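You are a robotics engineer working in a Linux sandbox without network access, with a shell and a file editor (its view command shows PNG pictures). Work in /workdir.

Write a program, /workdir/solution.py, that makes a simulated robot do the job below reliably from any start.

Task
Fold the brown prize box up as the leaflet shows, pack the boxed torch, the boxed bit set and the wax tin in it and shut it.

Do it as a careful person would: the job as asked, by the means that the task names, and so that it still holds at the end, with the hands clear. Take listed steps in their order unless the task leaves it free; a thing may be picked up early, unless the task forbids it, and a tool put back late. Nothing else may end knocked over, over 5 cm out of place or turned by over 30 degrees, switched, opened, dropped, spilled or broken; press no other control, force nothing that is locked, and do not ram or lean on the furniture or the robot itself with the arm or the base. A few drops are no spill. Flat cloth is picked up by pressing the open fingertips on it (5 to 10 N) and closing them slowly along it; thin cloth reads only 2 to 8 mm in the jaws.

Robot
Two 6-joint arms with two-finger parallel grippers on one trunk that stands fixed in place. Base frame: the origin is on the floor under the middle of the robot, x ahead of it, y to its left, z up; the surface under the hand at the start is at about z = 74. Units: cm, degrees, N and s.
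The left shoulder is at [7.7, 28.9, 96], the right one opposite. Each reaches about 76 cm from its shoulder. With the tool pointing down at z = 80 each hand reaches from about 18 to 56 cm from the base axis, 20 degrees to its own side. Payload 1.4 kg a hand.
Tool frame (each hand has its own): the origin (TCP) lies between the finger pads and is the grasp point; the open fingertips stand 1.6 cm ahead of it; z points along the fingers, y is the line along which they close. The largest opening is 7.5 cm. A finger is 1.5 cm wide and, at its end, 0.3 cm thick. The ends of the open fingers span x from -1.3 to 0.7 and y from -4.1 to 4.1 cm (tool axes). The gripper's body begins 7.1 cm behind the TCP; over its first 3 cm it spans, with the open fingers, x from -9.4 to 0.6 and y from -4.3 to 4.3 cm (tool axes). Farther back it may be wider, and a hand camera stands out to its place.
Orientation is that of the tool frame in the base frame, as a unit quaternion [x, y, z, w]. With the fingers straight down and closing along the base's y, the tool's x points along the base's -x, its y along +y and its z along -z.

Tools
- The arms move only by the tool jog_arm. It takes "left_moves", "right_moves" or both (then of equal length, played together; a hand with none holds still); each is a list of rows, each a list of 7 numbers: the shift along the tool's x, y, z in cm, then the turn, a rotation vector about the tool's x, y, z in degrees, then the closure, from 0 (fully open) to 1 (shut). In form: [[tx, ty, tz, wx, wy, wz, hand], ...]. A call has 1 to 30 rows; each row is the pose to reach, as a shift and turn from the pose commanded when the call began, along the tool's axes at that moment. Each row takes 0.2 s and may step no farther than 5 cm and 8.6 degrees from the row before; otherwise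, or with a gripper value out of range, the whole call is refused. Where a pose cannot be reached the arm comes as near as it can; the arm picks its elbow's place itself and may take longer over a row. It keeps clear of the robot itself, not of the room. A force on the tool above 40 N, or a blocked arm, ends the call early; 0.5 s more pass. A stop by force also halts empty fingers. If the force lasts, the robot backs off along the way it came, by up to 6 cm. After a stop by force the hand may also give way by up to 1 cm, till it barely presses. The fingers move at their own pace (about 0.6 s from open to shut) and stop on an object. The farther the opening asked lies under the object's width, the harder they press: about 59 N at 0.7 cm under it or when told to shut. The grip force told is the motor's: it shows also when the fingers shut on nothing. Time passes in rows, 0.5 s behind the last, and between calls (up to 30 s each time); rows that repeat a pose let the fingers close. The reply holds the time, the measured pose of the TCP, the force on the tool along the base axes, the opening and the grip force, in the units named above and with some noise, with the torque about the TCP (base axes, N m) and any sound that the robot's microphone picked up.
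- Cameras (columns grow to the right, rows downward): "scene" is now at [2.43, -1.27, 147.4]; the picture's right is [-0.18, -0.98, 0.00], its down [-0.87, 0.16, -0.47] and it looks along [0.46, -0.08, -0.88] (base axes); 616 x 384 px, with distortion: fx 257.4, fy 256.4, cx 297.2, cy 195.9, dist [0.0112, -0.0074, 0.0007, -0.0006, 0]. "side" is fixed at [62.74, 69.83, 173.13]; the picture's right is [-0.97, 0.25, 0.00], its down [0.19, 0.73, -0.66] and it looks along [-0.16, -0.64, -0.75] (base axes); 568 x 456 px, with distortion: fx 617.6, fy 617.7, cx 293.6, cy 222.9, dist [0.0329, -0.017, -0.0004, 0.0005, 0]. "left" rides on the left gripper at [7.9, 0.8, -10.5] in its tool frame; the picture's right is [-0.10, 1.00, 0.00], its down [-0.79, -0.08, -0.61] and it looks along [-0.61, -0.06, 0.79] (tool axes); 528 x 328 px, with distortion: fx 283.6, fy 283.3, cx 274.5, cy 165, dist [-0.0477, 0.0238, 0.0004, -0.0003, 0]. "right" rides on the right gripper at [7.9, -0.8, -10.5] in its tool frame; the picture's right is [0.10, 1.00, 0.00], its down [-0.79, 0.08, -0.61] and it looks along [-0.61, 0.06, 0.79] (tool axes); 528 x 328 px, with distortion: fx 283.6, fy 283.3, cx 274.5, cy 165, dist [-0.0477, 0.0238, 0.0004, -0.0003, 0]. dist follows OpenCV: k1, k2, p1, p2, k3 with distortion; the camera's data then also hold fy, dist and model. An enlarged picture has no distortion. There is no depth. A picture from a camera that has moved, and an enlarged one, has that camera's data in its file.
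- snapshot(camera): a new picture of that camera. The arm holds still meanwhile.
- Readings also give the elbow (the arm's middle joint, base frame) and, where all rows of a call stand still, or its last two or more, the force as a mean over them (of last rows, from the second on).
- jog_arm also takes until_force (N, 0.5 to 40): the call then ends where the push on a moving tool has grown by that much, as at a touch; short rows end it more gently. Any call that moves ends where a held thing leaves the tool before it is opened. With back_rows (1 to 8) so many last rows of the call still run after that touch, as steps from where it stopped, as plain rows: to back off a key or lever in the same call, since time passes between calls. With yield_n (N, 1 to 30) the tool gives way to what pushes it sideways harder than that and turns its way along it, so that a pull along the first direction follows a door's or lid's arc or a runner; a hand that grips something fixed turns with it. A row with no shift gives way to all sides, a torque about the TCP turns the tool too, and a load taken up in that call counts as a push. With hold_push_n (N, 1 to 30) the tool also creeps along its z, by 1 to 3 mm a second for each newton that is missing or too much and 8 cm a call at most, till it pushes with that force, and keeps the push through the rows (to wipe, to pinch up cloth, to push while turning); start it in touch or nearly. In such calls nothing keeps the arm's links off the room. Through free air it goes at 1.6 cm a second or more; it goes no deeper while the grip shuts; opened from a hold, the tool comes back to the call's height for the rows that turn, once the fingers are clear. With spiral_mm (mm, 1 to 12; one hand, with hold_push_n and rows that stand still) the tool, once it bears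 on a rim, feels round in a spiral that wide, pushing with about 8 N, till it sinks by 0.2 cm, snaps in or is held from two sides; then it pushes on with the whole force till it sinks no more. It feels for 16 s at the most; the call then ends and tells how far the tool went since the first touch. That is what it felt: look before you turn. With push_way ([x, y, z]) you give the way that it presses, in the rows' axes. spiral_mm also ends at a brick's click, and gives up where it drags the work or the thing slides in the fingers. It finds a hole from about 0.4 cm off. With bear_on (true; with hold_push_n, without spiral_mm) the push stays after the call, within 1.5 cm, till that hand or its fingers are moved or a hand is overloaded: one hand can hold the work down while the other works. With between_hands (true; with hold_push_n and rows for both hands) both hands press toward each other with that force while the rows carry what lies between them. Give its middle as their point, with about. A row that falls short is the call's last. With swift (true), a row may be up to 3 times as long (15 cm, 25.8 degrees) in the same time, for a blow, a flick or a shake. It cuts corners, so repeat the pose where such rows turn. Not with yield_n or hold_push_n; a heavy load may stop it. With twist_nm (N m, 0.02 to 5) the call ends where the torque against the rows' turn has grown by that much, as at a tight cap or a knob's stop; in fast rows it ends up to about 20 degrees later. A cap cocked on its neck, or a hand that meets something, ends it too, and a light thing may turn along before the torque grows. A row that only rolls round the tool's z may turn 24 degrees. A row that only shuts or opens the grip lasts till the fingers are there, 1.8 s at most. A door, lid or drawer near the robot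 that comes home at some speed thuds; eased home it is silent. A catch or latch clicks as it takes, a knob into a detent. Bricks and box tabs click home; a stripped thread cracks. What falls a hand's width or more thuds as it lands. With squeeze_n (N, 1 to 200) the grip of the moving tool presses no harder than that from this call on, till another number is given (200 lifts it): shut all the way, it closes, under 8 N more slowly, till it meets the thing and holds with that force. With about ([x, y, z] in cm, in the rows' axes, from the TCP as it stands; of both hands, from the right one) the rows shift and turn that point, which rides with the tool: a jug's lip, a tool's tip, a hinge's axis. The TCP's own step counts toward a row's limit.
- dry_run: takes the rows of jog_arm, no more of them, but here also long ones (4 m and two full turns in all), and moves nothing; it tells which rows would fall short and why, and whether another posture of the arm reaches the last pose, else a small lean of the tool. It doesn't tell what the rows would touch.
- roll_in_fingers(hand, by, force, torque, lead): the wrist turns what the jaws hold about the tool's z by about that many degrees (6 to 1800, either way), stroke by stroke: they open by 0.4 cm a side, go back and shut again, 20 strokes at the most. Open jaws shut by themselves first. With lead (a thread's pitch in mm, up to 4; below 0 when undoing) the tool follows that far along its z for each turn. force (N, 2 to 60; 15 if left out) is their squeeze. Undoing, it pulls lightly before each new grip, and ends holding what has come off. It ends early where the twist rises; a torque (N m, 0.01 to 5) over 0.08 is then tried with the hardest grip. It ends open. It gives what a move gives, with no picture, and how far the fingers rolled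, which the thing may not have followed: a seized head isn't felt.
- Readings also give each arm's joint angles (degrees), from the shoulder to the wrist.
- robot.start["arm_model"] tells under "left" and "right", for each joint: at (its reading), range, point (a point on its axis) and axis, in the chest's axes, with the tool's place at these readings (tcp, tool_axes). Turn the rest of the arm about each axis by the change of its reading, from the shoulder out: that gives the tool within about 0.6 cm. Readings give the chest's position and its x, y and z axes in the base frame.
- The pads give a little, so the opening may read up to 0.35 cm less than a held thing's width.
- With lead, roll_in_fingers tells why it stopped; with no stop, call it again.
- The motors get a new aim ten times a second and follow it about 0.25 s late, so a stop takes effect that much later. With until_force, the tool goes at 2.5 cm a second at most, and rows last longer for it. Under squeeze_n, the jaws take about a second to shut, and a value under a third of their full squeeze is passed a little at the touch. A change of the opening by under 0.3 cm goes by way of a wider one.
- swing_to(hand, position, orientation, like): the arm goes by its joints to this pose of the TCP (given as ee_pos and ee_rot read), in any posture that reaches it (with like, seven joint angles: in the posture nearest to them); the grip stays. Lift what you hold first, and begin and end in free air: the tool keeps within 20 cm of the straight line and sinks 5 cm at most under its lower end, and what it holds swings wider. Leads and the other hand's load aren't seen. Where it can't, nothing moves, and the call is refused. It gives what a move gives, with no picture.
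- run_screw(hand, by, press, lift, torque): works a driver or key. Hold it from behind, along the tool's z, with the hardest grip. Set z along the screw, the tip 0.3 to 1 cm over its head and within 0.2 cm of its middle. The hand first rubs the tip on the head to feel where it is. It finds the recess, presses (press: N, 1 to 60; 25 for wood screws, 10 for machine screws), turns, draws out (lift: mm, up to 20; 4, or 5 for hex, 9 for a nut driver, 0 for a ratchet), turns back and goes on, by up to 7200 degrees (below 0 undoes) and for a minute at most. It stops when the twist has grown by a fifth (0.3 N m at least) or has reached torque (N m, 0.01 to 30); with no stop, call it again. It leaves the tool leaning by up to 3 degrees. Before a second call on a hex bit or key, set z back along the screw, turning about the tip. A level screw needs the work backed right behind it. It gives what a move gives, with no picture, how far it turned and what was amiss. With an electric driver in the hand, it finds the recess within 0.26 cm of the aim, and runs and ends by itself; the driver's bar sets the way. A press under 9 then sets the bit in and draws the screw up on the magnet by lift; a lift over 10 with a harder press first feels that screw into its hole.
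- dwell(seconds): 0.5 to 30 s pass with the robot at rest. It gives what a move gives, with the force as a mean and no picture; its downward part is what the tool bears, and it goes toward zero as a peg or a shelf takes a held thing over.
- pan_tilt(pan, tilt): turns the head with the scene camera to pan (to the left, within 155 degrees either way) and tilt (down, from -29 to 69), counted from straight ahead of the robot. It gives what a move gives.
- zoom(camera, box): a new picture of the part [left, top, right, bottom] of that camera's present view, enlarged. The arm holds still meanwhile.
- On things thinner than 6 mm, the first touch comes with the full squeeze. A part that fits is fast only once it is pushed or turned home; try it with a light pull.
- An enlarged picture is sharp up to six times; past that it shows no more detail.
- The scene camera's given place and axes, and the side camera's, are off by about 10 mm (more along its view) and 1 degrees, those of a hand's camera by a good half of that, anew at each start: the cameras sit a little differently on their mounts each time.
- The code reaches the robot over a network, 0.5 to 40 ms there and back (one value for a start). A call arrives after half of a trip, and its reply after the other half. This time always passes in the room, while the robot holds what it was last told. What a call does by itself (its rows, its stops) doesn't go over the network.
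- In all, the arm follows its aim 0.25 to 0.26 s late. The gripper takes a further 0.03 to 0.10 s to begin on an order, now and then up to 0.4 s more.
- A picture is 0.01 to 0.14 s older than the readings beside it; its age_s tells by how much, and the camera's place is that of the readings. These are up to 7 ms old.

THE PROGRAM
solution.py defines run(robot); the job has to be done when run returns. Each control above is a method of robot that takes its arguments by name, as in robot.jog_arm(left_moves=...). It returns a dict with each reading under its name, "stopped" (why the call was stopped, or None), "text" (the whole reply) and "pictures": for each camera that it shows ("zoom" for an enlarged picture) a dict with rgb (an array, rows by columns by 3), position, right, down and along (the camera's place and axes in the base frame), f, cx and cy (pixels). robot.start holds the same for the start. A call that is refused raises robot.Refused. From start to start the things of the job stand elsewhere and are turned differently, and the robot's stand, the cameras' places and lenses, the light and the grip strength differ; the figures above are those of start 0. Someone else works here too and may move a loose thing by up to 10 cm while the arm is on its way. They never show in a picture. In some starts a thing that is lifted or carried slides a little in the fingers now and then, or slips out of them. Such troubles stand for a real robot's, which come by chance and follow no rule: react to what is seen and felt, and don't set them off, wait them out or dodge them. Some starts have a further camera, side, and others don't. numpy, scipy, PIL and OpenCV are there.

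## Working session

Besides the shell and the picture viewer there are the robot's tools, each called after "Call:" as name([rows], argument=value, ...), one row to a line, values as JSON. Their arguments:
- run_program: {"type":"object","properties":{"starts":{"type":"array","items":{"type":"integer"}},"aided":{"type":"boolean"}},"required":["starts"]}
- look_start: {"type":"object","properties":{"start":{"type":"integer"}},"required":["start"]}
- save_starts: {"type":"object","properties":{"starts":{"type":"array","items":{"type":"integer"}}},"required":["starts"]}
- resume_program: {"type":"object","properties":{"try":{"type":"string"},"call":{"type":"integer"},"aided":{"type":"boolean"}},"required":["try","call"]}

Start 0 reads:
time: 0.0
left_ee_pos: [32.08, 10.2, 95.24]
left_ee_rot: [0.001, 1.0, 0.0, 0.007]
left_force: [-0.5, 0.0, 0.1]
left_torque: [0.0, -0.01, -0.03]
left_opening: 7.5
left_gripper_force: 0.0
left_joint angles: [33.3, 19.6, 0.0, 87.6, 72.1, 90.5, 33.2]
left_elbow: [15.09, 24.0, 120.88]
right_ee_pos: [28.09, -18.17, 101.05]
right_ee_rot: [0.001, 1.0, 0.006, 0.003]
right_force: [0.1, 0.0, 0.7]
right_torque: [0.02, 0.03, 0.01]
right_opening: 7.5
right_gripper_force: 0.0
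right_joint angles: [23.8, 3.7, 0.0, 93.8, 82.0, 89.5, 23.9]
right_elbow: [9.4, -28.49, 122.31]
chest position: [-0.0, -0.0, 95.98]
chest axes: [[1.0, 0.0, 0.0], [0.0, 1.0, 0.0], [0.0, 0.0, 1.0]]
head pan, tilt: [-10.3, 61.9]
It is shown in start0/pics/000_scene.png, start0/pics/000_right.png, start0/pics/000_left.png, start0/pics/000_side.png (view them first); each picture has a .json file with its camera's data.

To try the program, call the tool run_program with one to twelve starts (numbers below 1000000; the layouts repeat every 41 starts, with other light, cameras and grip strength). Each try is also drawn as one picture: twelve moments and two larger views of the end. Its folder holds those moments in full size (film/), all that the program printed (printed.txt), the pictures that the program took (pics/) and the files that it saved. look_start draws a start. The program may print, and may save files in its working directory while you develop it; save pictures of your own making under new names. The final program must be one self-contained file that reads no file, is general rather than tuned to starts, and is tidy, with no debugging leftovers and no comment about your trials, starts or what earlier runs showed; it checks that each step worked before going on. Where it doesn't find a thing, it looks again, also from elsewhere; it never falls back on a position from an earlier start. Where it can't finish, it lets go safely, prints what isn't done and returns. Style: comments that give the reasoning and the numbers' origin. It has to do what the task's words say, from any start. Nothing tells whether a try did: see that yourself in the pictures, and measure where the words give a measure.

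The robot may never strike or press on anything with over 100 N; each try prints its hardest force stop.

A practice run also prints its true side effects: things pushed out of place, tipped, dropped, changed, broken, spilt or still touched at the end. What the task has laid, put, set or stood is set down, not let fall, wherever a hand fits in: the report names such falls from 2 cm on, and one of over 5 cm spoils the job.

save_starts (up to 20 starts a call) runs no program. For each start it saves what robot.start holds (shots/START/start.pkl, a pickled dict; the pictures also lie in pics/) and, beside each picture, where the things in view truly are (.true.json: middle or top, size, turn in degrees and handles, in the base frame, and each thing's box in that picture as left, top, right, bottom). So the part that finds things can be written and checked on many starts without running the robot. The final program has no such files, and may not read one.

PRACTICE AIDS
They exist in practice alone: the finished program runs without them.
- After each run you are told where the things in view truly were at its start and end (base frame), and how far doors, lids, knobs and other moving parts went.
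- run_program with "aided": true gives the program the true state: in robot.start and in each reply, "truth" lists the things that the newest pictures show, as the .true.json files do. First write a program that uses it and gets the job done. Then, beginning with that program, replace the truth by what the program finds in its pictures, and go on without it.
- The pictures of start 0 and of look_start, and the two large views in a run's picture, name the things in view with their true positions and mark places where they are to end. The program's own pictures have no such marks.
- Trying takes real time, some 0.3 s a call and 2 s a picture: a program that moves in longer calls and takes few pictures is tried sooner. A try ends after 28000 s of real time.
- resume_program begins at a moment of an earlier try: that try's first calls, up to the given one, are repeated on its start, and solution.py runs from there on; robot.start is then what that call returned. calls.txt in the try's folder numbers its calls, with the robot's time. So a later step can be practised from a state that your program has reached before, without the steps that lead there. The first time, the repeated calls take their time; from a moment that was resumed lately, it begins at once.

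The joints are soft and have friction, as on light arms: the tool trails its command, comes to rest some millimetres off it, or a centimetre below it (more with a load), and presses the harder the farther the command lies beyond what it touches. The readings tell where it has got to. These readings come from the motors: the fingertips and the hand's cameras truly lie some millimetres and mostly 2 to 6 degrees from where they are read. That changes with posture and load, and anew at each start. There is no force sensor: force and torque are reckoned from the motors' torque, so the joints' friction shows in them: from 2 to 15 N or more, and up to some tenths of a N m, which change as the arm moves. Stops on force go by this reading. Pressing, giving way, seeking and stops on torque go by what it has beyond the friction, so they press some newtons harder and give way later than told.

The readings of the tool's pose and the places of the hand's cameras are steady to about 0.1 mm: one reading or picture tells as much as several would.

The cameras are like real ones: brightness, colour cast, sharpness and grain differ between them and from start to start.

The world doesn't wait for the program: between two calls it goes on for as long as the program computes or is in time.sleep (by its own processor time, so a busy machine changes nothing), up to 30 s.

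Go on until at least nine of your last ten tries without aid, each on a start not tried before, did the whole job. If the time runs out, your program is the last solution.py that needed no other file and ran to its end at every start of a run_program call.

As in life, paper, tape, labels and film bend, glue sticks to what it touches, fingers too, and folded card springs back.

```bash
cd /workdir && ls -laR . | head -50 && cat start0/pics/*.json && nproc && free -g
```

```text
.:
total 16
drwxr-xr-x  4 agent agent 4096 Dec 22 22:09 .
drwxr-xr-x 22 root  root  4096 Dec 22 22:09 ..
drwxr-xr-x  2 agent agent 4096 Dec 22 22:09 pics
drwxr-xr-x  3 agent agent 4096 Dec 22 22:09 start0

./pics:
total 8
drwxr-xr-x 2 agent agent 4096 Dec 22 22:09 .
drwxr-xr-x 4 agent agent 4096 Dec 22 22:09 ..

./start0:
total 12
drwxr-xr-x 3 agent agent 4096 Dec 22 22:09 .
drwxr-xr-x 4 agent agent 4096 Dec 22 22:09 ..
drwxr-xr-x 2 agent agent 4096 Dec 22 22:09 pics

./start0/pics:
total 1288
drwxr-xr-x 2 agent agent   4096 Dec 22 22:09 .
drwxr-xr-x 3 agent agent   4096 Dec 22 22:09 ..
-rw-r--r-- 1 agent agent    274 Jan  1  1970 000_left.json
-rw-r--r-- 1 agent agent 276421 Jan  1  1970 000_left.png
-rw-r--r-- 1 agent agent    275 Jan  1  1970 000_right.json
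-rw-r--r-- 1 agent agent 261299 Jan  1  1970 000_right.png
-rw-r--r-- 1 agent agent    271 Jan  1  1970 000_scene.json
-rw-r--r-- 1 agent agent 394348 Jan  1  1970 000_scene.png
-rw-r--r-- 1 agent agent    274 Jan  1  1970 000_side.json
-rw-r--r-- 1 agent agent 352688 Jan  1  1970 000_side.png
{"position": [23.92, 10.97, 105.54], "right": [0.0994, 0.995, 0.0022], "down": [0.7773, -0.079, 0.6241], "along": [0.6212, -0.0604, -0.7814], "f": 283.6, "cx": 274.5, "cy": 165.0, "fy": 283.3, "dist": [-0.0477, 0.0238, 0.0004, -0.0003, 0], "model": "radial", "age_s": 0.042}{"position": [19.98, -19.08, 111.37], "right": [-0.096, 0.9953, 0.0116], "down": [0.7838, 0.0685, 0.6171], "along": [0.6134, 0.0683, -0.7868], "f": 283.6, "cx": 274.5, "cy": 165.0, "fy": 283.3, "dist": [-0.0477, 0.0238, 0.0004, -0.0003, 0], "model": "radial", "age_s": 0.033}{"position": [2.43, -1.27, 147.4], "right": [-0.1782, -0.984, 0.0], "down": [-0.8683, 0.1572, -0.4705], "along": [0.463, -0.0838, -0.8824], "f": 257.4, "cx": 297.2, "cy": 195.9, "fy": 256.4, "dist": [0.0112, -0.0074, 0.0007, -0.0006, 0], "model": "radial", "age_s": 0.04}{"position": [62.74, 69.83, 173.13], "right": [-0.9685, 0.2489, 0.0], "down": [0.1871, 0.7277, -0.6599], "along": [-0.1643, -0.6391, -0.7514], "f": 617.6, "cx": 293.6, "cy": 222.9, "fy": 617.7, "dist": [0.0329, -0.017, -0.0004, 0.0005, 0], "model": "radial", "age_s": 0.037}2
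               total        used        free      shared  buff/cache   available
Mem:               3           0           3           0           0           3
Swap:              0           0           0
```

View /workdir/start0/pics/000_scene.png

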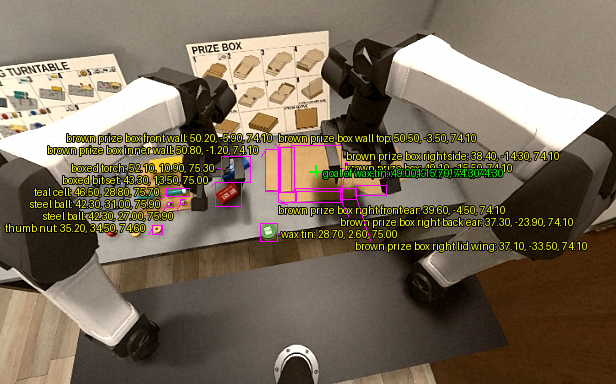

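View /workdir/start0/pics/000_side.png

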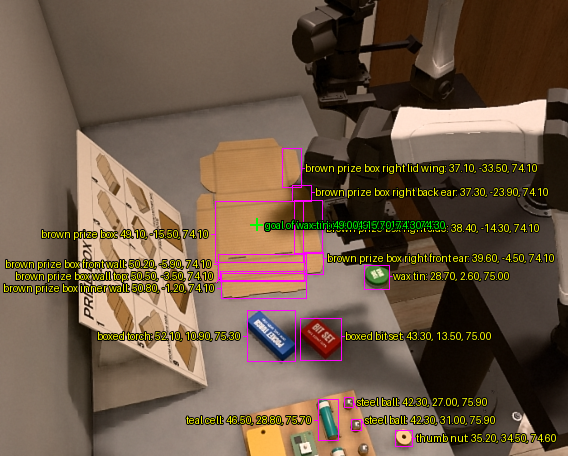

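View /workdir/start0/pics/000_left.png

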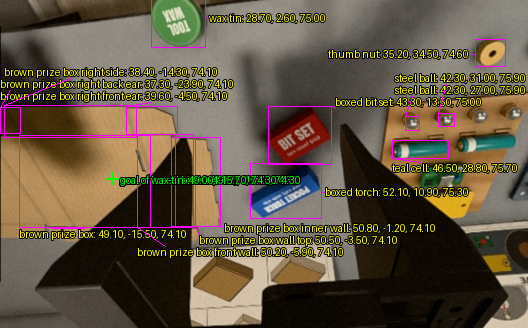

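View /workdir/start0/pics/000_right.png

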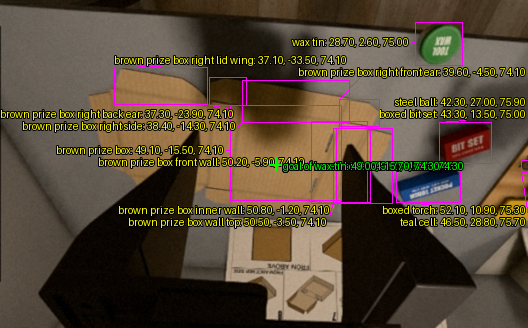

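Call:
save_starts(starts=[0,1,2,3,4,5,6,7,8,9,10,11,12,13,14,15,16,17,18,19])

```text
shots/0: start.pkl, pics/000_scene.true.json, pics/000_right.true.json, pics/000_left.true.json, pics/000_side.true.json
shots/1: start.pkl, pics/000_scene.true.json, pics/000_right.true.json, pics/000_left.true.json, pics/000_side.true.json
shots/2: start.pkl, pics/000_scene.true.json, pics/000_right.true.json, pics/000_left.true.json, pics/000_side.true.json
shots/3: start.pkl, pics/000_scene.true.json, pics/000_right.true.json, pics/000_left.true.json, pics/000_side.true.json
shots/4: start.pkl, pics/000_scene.true.json, pics/000_right.true.json, pics/000_left.true.json, pics/000_side.true.json
shots/5: start.pkl, pics/000_scene.true.json, pics/000_right.true.json, pics/000_left.true.json, pics/000_side.true.json
shots/6: start.pkl, pics/000_scene.true.json, pics/000_right.true.json, pics/000_left.true.json, pics/000_side.true.json
shots/7: start.pkl, pics/000_scene.true.json, pics/000_right.true.json, pics/000_left.true.json, pics/000_side.true.json
shots/8: start.pkl, pics/000_scene.true.json, pics/000_right.true.json, pics/000_left.true.json, pics/000_side.true.json
shots/9: start.pkl, pics/000_scene.true.json, pics/000_right.true.json, pics/000_left.true.json, pics/000_side.true.json
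shots/10: start.pkl, pics/000_scene.true.json, pics/000_right.true.json, pics/000_left.true.json, pics/000_side.true.json
shots/11: start.pkl, pics/000_scene.true.json, pics/000_right.true.json, pics/000_left.true.json, pics/000_side.true.json
shots/12: start.pkl, pics/000_scene.true.json, pics/000_right.true.json, pics/000_left.true.json, pics/000_side.true.json
shots/13: start.pkl, pics/000_scene.true.json, pics/000_right.true.json, pics/000_left.true.json, pics/000_side.true.json
shots/14: start.pkl, pics/000_scene.true.json, pics/000_right.true.json, pics/000_left.true.json, pics/000_side.true.json
shots/15: start.pkl, pics/000_scene.true.json, pics/000_right.true.json, pics/000_left.true.json, pics/000_side.true.json
shots/16: start.pkl, pics/000_scene.true.json, pics/000_right.true.json, pics/000_left.true.json, pics/000_side.true.json
shots/17: start.pkl, pics/000_scene.true.json, pics/000_right.true.json, pics/000_left.true.json, pics/000_side.true.json
shots/18: start.pkl, pics/000_scene.true.json, pics/000_right.true.json, pics/000_left.true.json, pics/000_side.true.json
shots/19: start.pkl, pics/000_scene.true.json, pics/000_right.true.json, pics/000_left.true.json, pics/000_side.true.json
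```

```bash
cd /workdir && cat > solution.py <<'EOF'
import numpy as np, pickle
from PIL import Image
def run(robot):
    s = robot.start
    for k,v in s.items():
        if k!='pictures': print(k, v)
    print([m for m in dir(robot) if not m.startswith('_')])
    r = robot.zoom(camera="scene", box=[180,25,340,135])
    print(r.keys(), r['text'])
    for b in ([185,45,260,100],[255,35,330,90],[190,85,265,135],[255,80,330,135]):
        r = robot.zoom(camera="scene", box=b)
    r = robot.zoom(camera="side", box=[180,130,340,310])
    print({k:v for k,v in r['pictures']['zoom'].items() if k!='rgb'}, r['pictures']['zoom']['rgb'].shape)
EOF
```

```text
(no output)
```

Call:
run_program(starts=[0], aided=true)

```text
start 0: the program ran to its end; ended at 0 s after 6 calls; force stops 0; side effects: none; picture: runs/002_start0/film.png
truly, at the start (base frame, cm): brown prize box middle [49.1, -15.5, 74.1], turned 173.0 degrees; boxed torch middle [52.1, 10.9, 75.3], turned -61.0 degrees; brown prize box inside top [49.0, -15.7, 74.3], turned 173.0 degrees; boxed bit set middle [43.3, 13.5, 75.0], turned 120.0 degrees; wax tin middle [28.7, 2.6, 75.0], turned -83.0 degrees; brown prize box right front ear middle [39.6, -4.5, 74.1], turned to -0.0 degrees (shut 90.0, open 0.0); steel ball middle [42.3, 27.0, 75.9], turned -90.0 degrees; brown prize box right back ear middle [37.3, -23.9, 74.1], turned to 0.0 degrees (shut 90.0, open 0.0); brown prize box right side middle [38.4, -14.3, 74.1], turned to 0.0 degrees (shut 90.0, open 0.0); steel ball middle [42.3, 31.0, 75.9], turned -90.0 degrees; teal cell middle [46.5, 28.8, 75.7], turned -90.0 degrees; brown prize box inner wall middle [50.8, -1.2, 74.1], turned to 0.0 degrees (shut 90.0, open 0.0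); brown prize box wall top middle [50.5, -3.5, 74.1], turned to 0.0 degrees (shut 90.0, open 0.0); thumb nut middle [35.2, 34.5, 74.6], turned -90.0 degrees; brown prize box front wall middle [50.2, -5.9, 74.1], turned to -0.0 degrees (shut 90.0, open 0.0); brown prize box right lid wing middle [37.1, -33.5, 74.1], turned to 0.0 degrees (shut 90.0, open 0.0)
truly, at the end (base frame, cm): brown prize box middle [49.1, -15.5, 74.1], turned 173.0 degrees; boxed torch middle [52.1, 10.9, 75.3], turned -61.0 degrees; brown prize box inside top [49.0, -15.7, 74.3], turned 173.0 degrees; boxed bit set middle [43.3, 13.5, 75.0], turned 120.0 degrees; wax tin middle [28.7, 2.6, 75.0], turned -83.0 degrees; brown prize box right front ear middle [39.6, -4.5, 74.1], turned to -0.0 degrees (shut 90.0, open 0.0); steel ball middle [42.3, 27.0, 75.9], turned -90.0 degrees; brown prize box right back ear middle [37.3, -23.9, 74.1], turned to 0.0 degrees (shut 90.0, open 0.0); brown prize box right side middle [38.4, -14.3, 74.1], turned to 0.0 degrees (shut 90.0, open 0.0); steel ball middle [42.3, 31.0, 75.9], turned -90.0 degrees; teal cell middle [46.5, 28.8, 75.7], turned -90.0 degrees; brown prize box inner wall middle [50.8, -1.2, 74.1], turned to 0.0 degrees (shut 90.0, open 0.0); brown prize box wall top middle [50.5, -3.5, 74.1], turned to 0.0 degrees (shut 90.0, open 0.0); thumb nut middle [35.2, 34.5, 74.6], turned -90.0 degrees; brown prize box front wall middle [50.2, -5.9, 74.1], turned to -0.0 degrees (shut 90.0, open 0.0); brown prize box right lid wing middle [37.1, -33.5, 74.1], turned to 0.0 degrees (shut 90.0, open 0.0)
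truly, parts that move: brown prize box right front ear turns from 90 (shut) to 0 (open) degrees: -0 at the start, -0 to -0 on the way, -0 at the end; brown prize box right back ear turns from 90 (shut) to 0 (open) degrees: 0 at the start, 0 to 0 on the way, 0 at the end; brown prize box right side turns from 90 (shut) to 0 (open) degrees: 0 at the start, 0 to 0 on the way, 0 at the end; brown prize box inner wall turns from 90 (shut) to 0 (open) degrees: 0 at the start, 0 to 0 on the way, 0 at the end; brown prize box wall top turns from 90 (shut) to 0 (open) degrees: 0 at the start, 0 to 0 on the way, 0 at the end; brown prize box front wall turns from 90 (shut) to 0 (open) degrees: -0 at the start, -0 to -0 on the way, -0 at the end; brown prize box right lid wing turns from 90 (shut) to 0 (open) degrees: 0 at the start, 0 to 0 on the way, 0 at the end
re': [50.5, -3.5, 74.1], 'moves': 'turns', 'axis': [0.99, -0.12, 0.0], 'pivot': [50.4, -3.9, 74.1], 'now': 0.0, 'shut_open': [90.0, 0.0]}, {'name': 'thumb nut', 'centre': [35.2, 34.5, 74.6], 'size': [2.5, 2.5, 1.3], 'yaw': -90.0, 'tilt': 0, 'foot_top_z': [74.0, 75.3]}, {'name': 'brown prize box front wall', 'centre': [50.2, -5.9, 74.1], 'moves': 'turns', 'axis': [0.99, -0.12, 0.0], 'pivot': [50.0, -7.9, 74.1], 'now': -0.0, 'shut_open': [90.0, 0.0]}, {'name': 'brown prize box right lid wing', 'centre': [37.1, -33.5, 74.1], 'handles': [[36.1, -34.2, 74.1]], 'moves': 'turns', 'axis': [0.12, 0.99, 0.0], 'pivot': [38.7, -33.4, 74.1], 'now': 0.0, 'shut_open': [90.0, 0.0]}]
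arm_model {'left': {'at': [33.25, 19.63, 0.0, 87.58, 72.09, 90.49, 33.17], 'range': [[-148.0, 173.0], [-88.0, 118.0], [0.0, 0.0], [2.0, 175.0], [-88.0, 88.0], [2.0, 178.0], [-118.0, 118.0]], 'point': [[6.0, 30.0, -4.09], [7.67, 28.9, 0.0], [7.67, 28.9, 0.0], [15.09, 24.04, 24.87], [36.14, 10.23, 23.35], [39.52, 8.02, 16.0], [36.27, 10.19, 12.42]], 'axis': [[0.0, 0.0, -1.0], [0.5483, 0.8363, 0.0], [0.0, 0.0, 0.0], [0.5483, 0.8363, 0.0], [0.5483, 0.8363, 0.0], [0.8362, -0.5483, 0.0121], [-0.0148, -0.0005, 0.9999]], 'slides': [False, False, False, False, False, False, False], 'tcp': [32.07, 10.2, -0.75], 'tool_axes': [[-0.9999, 0.0013, -0.0148], [0.0013, 1.0, 0.0005], [0.0148, 0.0005, -0.9999]]}, 'right': {'at': [23.81, 3.71, 0.0, 93.79, 81.99, 89.48, 23.87], 'range': [[-148.0, 173.0], [-88.0, 118.0], [0.0, 0.0], [2.0, 175.0], [-88.0, 88.0], [2.0, 178.0], [-118.0, 118.0]], 'point': [[6.0, -30.0, -4.09], [7.83, -29.19, 0.0], [7.83, -29.19, 0.0], [9.39, -28.5, 26.34], [32.33, -18.38, 29.1], [36.01, -16.76, 21.73], [32.41, -18.31, 18.17]], 'axis': [[0.0, 0.0, 1.0], [-0.4036, 0.9149, 0.0], [0.0, 0.0, 0.0], [-0.4036, 0.9149, 0.0], [-0.4036, 0.9149, 0.0], [-0.9149, -0.4036, -0.0089], [0.0045, 0.0118, -0.9999]], 'slides': [False, False, False, False, False, False, False], 'tcp': [28.07, -18.16, 5.05], 'tool_axes': [[-1.0, 0.0011, -0.0045], [0.0011, 0.9999, 0.0118], [0.0045, 0.0118, -0.9999]]}}
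['Refused', 'start']
dict_keys(['stopped', 'text', '3.49 times; it has an f, cx and cy of its own', 'truth', 'pictures']) 3.49 times; it has an f, cx and cy of its own
{'position': array([ 62.74,  69.83, 173.13]), 'right': array([-0.9685,  0.2489,  0.    ]), 'down': array([ 0.1871,  0.7277, -0.6599]), 'along': array([-0.1643, -0.6391, -0.7514]), 'f': 1556.7, 'cx': 368.5, 'cy': 233.7, 'age_s': 0.018} (453, 568, 3)
```

```bash
cd /workdir && ls -R runs | head -50; cat runs/002_start0/printed.txt | head -c 6000; cat runs/002_start0/calls.txt; cat shots/0/pics/000_side.true.json
```

```text
runs:
002_start0

runs/002_start0:
calls.txt
film
film.png
pics
printed.txt
solution.py

runs/002_start0/film:
00_0s.png
01_0s.png
02_0s.png
03_0s.png
04_0s.png
05_0s.png
06_0s.png
07_0s.png
08_0s.png
09_0s.png
10_0s.png
11_0s.png

runs/002_start0/pics:
000_left.json
000_left.png
000_right.json
000_right.png
000_scene.json
000_scene.png
000_side.json
000_side.png
001_zoom.json
001_zoom.png
002_zoom.json
002_zoom.png
003_zoom.json
003_zoom.png
004_zoom.json
004_zoom.png
005_zoom.json
005_zoom.png
006_zoom.json
006_zoom.png
stopped None
text time: 0.0
left_ee_pos: [32.08, 10.2, 95.24]
left_ee_rot: [0.001, 1.0, 0.0, 0.007]
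left_force: [-0.5, 0.0, 0.1]
left_torque: [0.0, -0.01, -0.03]
left_opening: 7.5
left_gripper_force: 0.0
left_joint angles: [33.3, 19.6, 0.0, 87.6, 72.1, 90.5, 33.2]
left_elbow: [15.09, 24.0, 120.88]
right_ee_pos: [28.09, -18.17, 101.05]
right_ee_rot: [0.001, 1.0, 0.006, 0.003]
right_force: [0.1, 0.0, 0.7]
right_torque: [0.02, 0.03, 0.01]
right_opening: 7.5
right_gripper_force: 0.0
right_joint angles: [23.8, 3.7, 0.0, 93.8, 82.0, 89.5, 23.9]
right_elbow: [9.4, -28.49, 122.31]
chest position: [-0.0, -0.0, 95.98]
chest axes: [[1.0, 0.0, 0.0], [0.0, 1.0, 0.0], [0.0, 0.0, 1.0]]
head pan, tilt: [-10.3, 61.9]
time 0.0
left_ee_pos [32.08, 10.2, 95.24]
left_ee_rot [0.001, 1.0, 0.0, 0.007]
left_force [-0.5, 0.0, 0.1]
left_torque [0.0, -0.01, -0.03]
left_opening 7.5
left_gripper_force 0.0
left_joint angles [33.3, 19.6, 0.0, 87.6, 72.1, 90.5, 33.2]
left_elbow [15.09, 24.0, 120.88]
right_ee_pos [28.09, -18.17, 101.05]
right_ee_rot [0.001, 1.0, 0.006, 0.003]
right_force [0.1, 0.0, 0.7]
right_torque [0.02, 0.03, 0.01]
right_opening 7.5
right_gripper_force 0.0
right_joint angles [23.8, 3.7, 0.0, 93.8, 82.0, 89.5, 23.9]
right_elbow [9.4, -28.49, 122.31]
chest position [-0.0, -0.0, 95.98]
chest axes [[1.0, 0.0, 0.0], [0.0, 1.0, 0.0], [0.0, 0.0, 1.0]]
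head pan, tilt [-10.3, 61.9]
truth [{'name': 'brown prize box', 'centre': [49.1, -15.5, 74.1], 'size': [17.3, 15.3, 0.3], 'yaw': 173.0, 'tilt': 0, 'foot_top_z': [74.0, 74.3]}, {'name': 'boxed torch', 'centre': [52.1, 10.9, 75.3], 'size': [9.8, 3.2, 2.6], 'yaw': -61.0, 'tilt': 0, 'foot_top_z': [74.0, 76.6]}, {'name': 'brown prize box inside', 'top': [49.0, -15.7, 74.3], 'size': [14.6, 11.6], 'yaw': 173.0}, {'name': 'boxed bit set', 'centre': [43.3, 13.5, 75.0], 'size': [6.6, 4.2, 2.0], 'yaw': 120.0, 'tilt': 0, 'foot_top_z': [74.0, 76.0]}, {'name': 'wax tin', 'centre': [28.7, 2.6, 75.0], 'size': [4.7, 4.7, 2.0], 'yaw': -83.0, 'tilt': 0, 'foot_top_z': [74.0, 76.0]}, {'name': 'brown prize box right front ear', 'centre': [39.6, -4.5, 74.1], 'handles': [[40.2, -2.6, 74.1]], 'moves': 'turns', 'axis': [0.99, -0.12, 0.0], 'pivot': [39.2, -7.0, 74.1], 'now': -0.0, 'shut_open': [90.0, 0.0]}, {'name': 'steel ball', 'centre': [42.3, 27.0, 75.9], 'size': [1.6, 1.6, 1.6], 'yaw': -90.0, 'tilt': 0, 'foot_top_z': [75.1, 76.7]}, {'name': 'brown prize box right back ear', 'centre': [37.3, -23.9, 74.1], 'handles': [[37.5, -25.6, 74.1]], 'moves': 'turns', 'axis': [-0.99, 0.12, 0.0], 'pivot': [37.5, -21.6, 74.1], 'now': 0.0, 'shut_open': [90.0, 0.0]}, {'name': 'brown prize box right side', 'centre': [38.4, -14.3, 74.1], 'moves': 'turns', 'axis': [0.12, 0.99, 0.0], 'pivot': [40.5, -14.5, 74.1], 'now': 0.0, 'shut_open': [90.0, 0.0]}, {'name': 'steel ball', 'centre': [42.3, 31.0, 75.9], 'size': [1.6, 1.6, 1.6], 'yaw': -90.0, 'tilt': 0, 'foot_top_z': [75.1, 76.7]}, {'name': 'teal cell', 'centre': [46.5, 28.8, 75.7], 'size': [6.5, 1.8, 1.8], 'yaw': -90.0, 'tilt': 11, 'foot_top_z': [74.6, 76.8]}, {'name': 'brown prize box inner wall', 'centre': [50.8, -1.2, 74.1], 'handles': [[50.9, 0.0, 74.1]], 'moves':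 'turns', 'axis': [0.99, -0.12, 0.0], 'pivot': [50.5, -3.2, 74.1], 'now': 0.0, 'shut_open': [90.0, 0.0]}, {'name': 'brown prize box wall top', 'centre': [50.5, -3.5, 74.1], 'moves': 'turns', 'axis': [0.99, -0.12, 0.0], 'pivot': [50.4, -3.9, 74.1], 'now': 0.0, 'shut_open': [90.0, 0.0]}, {'name': 'thumb nut', 'centre': [35.2, 34.5, 74.6], 'size': [2.5, 2.5, 1.3], 'yaw': -90.0, 'tilt': 0, 'foot_top_z': [74.0, 75.3]}, {'name': 'brown prize box front wall', 'centre': [50.2, -5.9, 74.1], 'moves': 'turns', 'axis': [0.99, -0.12, 0.0], 'pivot': [50.0, -7.9, 74.1], 'now': -0.0, 'shut_open': [90.0, 0.0]}, {'name': 'brown prize box right lid wing', 'centre': [37.1, -33.5, 74.1], 'handles': [[36.1, -34.2, 74.1]], 'moves': 'turns', 'axis': [0.12, 0.99, 0.0], 'pivot': [38.7, -33.4, 74.1], 'now': 0.0, 'shut_open': [90.0, 0.0]}]
arm_model {'left': {'at': [33.25, 19.63, 0.0, 87.58, 72.09, 90.49, 33.17], 'range': [[-148.0, 173.0], [-88.0, 118.0], [0.0, 0.0], [2.0, 175.0], [-88.0, 88.0], [2.0, 178.0], [-118.0, 118.0]], 'point': [[6.0, 30.0, -4.09], [7.67, 28.9, 0.0], [7.67, 28.9, 0.0], [15.09, 24.04, 24.87], [36.14, 10.23, 23.35], [39.52, 8.02, 16.0], [36.27, 10.19, 12.42]], 'axis': [[0.0, 0.0, -1.0], [0.5483, 0.8363, 0.0], [0.0, 0.0, 0.0], [0.5483, 0.8363, 0.0], [0.5483, 0.8363, 0.0], [0.8362, -0.5483, 0.0121], [-0.0148, -0.0005, 0.9999]], 'slides': [False, False, False, False, False, False, False], 'tcp': [32.07, 10.2, -0.75], 'tool_axes': [[-0.9999, 0.0013, -0.0148], [0.0013, 1.0, 0.0005], [0.0148, 0.0005, -0.9999]]}, 'right': {'at': [23.81, 3.71, 0.0, 93.79, 81.99, 89.48, 23.87], 'range': [[-148.0, 173.0], [-88.0, 118.0], [0.0, 0.0], [2.0, 175.0], [-88.0, 88.0], [2.0, 178.0], [-118.0, 118.0]], 'point': [[6.0, -30.0, -4.09], [7.83, -29.19, 0.0], [7.83, -29.19, 0.0], [9.39, -28.5, 26.34],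 [32.33, -18.38, 29.1], [36.01, -16.76, 21.73], [32.41, -18.31, 18.17]], 'axis': [[0.0, 0.0, 1.0], [-0.4036, 0.9149, 0.0], [0.0, 0.0, 0.0], [-0.4036, 0.9149, 0.0], [-0.4036, 0.9149, 0.0], [-0.9149, -0.4036, -0.0089], [0.0045, 0.0118, -0.9999]], 'slides': [False, False, False, False, False, False, False], 'tcp': [28.07, -18.16, 5.05], 'tool_axes': [[-1.0, 0.0011, -0.0045], [0.0011, 0.9999, 0.0118], [0.0045, 0.0118, -0.9999]]}}
['Refused', 'start']
dict_keys(['stopped', 'text', '3.49 times; it has an f, cx and cy of its own', 'truth', 'pictures']) 3.49 times; it has an f, cx and cy of its own
{'position': array([ 62.74,  69.83, 173.13]), 'right': array([-0.9685,  0.2489,  0.    ]), 'down': array([ 0.1871,  0.7277, -0.6599]), 'along': array([-0.1643, -0.6391, -0.7514]), 'f': 1556.7, 'cx': 368.5, 'cy': 233.7, 'age_s': 0.018} (453, 568, 3)
1 0.1 s zoom
2 0.1 s zoom
3 0.1 s zoom
4 0.2 s zoom
5 0.2 s zoom
6 0.3 s zoom
{"time_s": 0.0, "things": [{"name": "brown prize box", "centre": [49.1, -15.5, 74.1], "size": [17.3, 15.3, 0.3], "yaw": 173.0, "tilt": 0, "foot_top_z": [74.0, 74.3], "box": [215, 201, 303, 262]}, {"name": "boxed torch", "centre": [52.1, 10.9, 75.3], "size": [9.8, 3.2, 2.6], "yaw": -61.0, "tilt": 0, "foot_top_z": [74.0, 76.6], "box": [247, 310, 295, 361]}, {"name": "brown prize box inside", "top": [49.0, -15.7, 74.3], "size": [14.6, 11.6], "yaw": 173.0}, {"name": "boxed bit set", "centre": [43.3, 13.5, 75.0], "size": [6.6, 4.2, 2.0], "yaw": 120.0, "tilt": 0, "foot_top_z": [74.0, 76.0], "box": [300, 318, 341, 360]}, {"name": "wax tin", "centre": [28.7, 2.6, 75.0], "size": [4.7, 4.7, 2.0], "yaw": -83.0, "tilt": 0, "foot_top_z": [74.0, 76.0], "box": [364, 265, 389, 289]}, {"name": "brown prize box right front ear", "centre": [39.6, -4.5, 74.1], "handles": [[40.2, -2.6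, 74.1]], "moves": "turns", "axis": [0.99, -0.12, 0.0], "pivot": [39.2, -7.0, 74.1], "now": -0.0, "shut_open": [90.0, 0.0], "box": [304, 252, 323, 274]}, {"name": "steel ball", "centre": [42.3, 27.0, 75.9], "size": [1.6, 1.6, 1.6], "yaw": -90.0, "tilt": 0, "foot_top_z": [75.1, 76.7], "box": [344, 397, 353, 407]}, {"name": "brown prize box right back ear", "centre": [37.3, -23.9, 74.1], "handles": [[37.5, -25.6, 74.1]], "moves": "turns", "axis": [-0.99, 0.12, 0.0], "pivot": [37.5, -21.6, 74.1], "now": 0.0, "shut_open": [90.0, 0.0], "box": [292, 185, 311, 201]}, {"name": "brown prize box right side", "centre": [38.4, -14.3, 74.1], "moves": "turns", "axis": [0.12, 0.99, 0.0], "pivot": [40.5, -14.5, 74.1], "now": 0.0, "shut_open": [90.0, 0.0], "box": [294, 200, 322, 253]}, {"name": "steel ball", "centre": [42.3, 31.0, 75.9], "size": [1.6, 1.6, 1.6], "yaw": -90.0, "tilt": 0, "foot_top_z": [75.1, 76.7], "box": [351, 419, 361, 430]}, {"name": "teal cell", "centre": [46.5, 28.8, 75.7], "size": [6.5, 1.8, 1.8], "yaw": -90.0, "tilt": 11, "foot_top_z": [74.6, 76.8], "box": [318, 399, 338, 440]}, {"name": "brown prize box inner wall", "centre": [50.8, -1.2, 74.1], "handles": [[50.9, 0.0, 74.1]], "moves": "turns", "axis": [0.99, -0.12, 0.0], "pivot": [50.5, -3.2, 74.1], "now": 0.0, "shut_open": [90.0, 0.0], "box": [221, 273, 306, 298]}, {"name": "brown prize box wall top", "centre": [50.5, -3.5, 74.1], "moves": "turns", "axis": [0.99, -0.12, 0.0], "pivot": [50.4, -3.9, 74.1], "now": 0.0, "shut_open": [90.0, 0.0], "box": [220, 271, 304, 281]}, {"name": "thumb nut", "centre": [35.2, 34.5, 74.6], "size": [2.5, 2.5, 1.3], "yaw": -90.0, "tilt": 0, "foot_top_z": [74.0, 75.3], "box": [395, 430, 412, 446]}, {"name": "brown prize box front wall", "centre": [50.2, -5.9, 74.1], "moves": "turns",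 "axis": [0.99, -0.12, 0.0], "pivot": [50.0, -7.9, 74.1], "now": -0.0, "shut_open": [90.0, 0.0], "box": [218, 254, 306, 280]}, {"name": "brown prize box right lid wing", "centre": [37.1, -33.5, 74.1], "handles": [[36.1, -34.2, 74.1]], "moves": "turns", "axis": [0.12, 0.99, 0.0], "pivot": [38.7, -33.4, 74.1], "now": 0.0, "shut_open": [90.0, 0.0], "box": [282, 148, 301, 187]}]}
```

View /workdir/runs/002_start0/film.png

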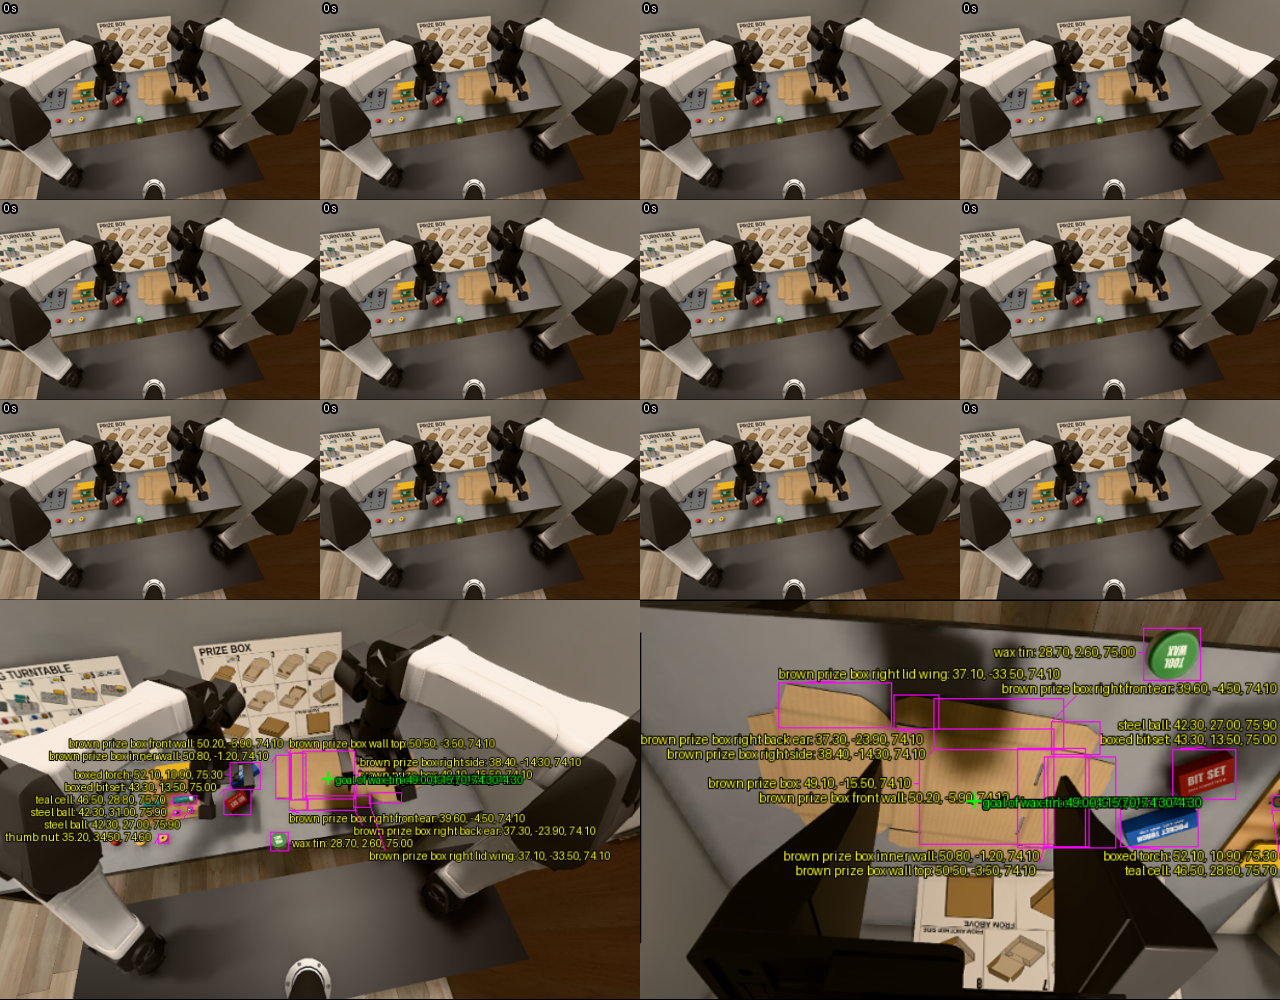

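```bash
cd /workdir && mkdir -p tmp && cat > mont.py <<'EOF'
import sys
from PIL import Image
def mont(files, out, cols=2, scale=1.0):
    ims=[Image.open(f).convert('RGB') for f in files]
    ims=[i.resize((int(i.width*scale),int(i.height*scale)),Image.LANCZOS) for i in ims]
    w=max(i.width for i in ims);h=max(i.height for i in ims)
    rows=(len(ims)+cols-1)//cols
    M=Image.new('RGB',(w*cols,h*rows))
    for k,i in enumerate(ims): M.paste(i,((k%cols)*w,(k//cols)*h))
    M.save(out)
if __name__=='__main__':
    mont(sys.argv[4:],sys.argv[1],int(sys.argv[2]),float(sys.argv[3]))
EOF
python3 mont.py tmp/a.png 2 1.3 runs/002_start0/pics/00[1-6]_zoom.png
```

```text
(no output)
```

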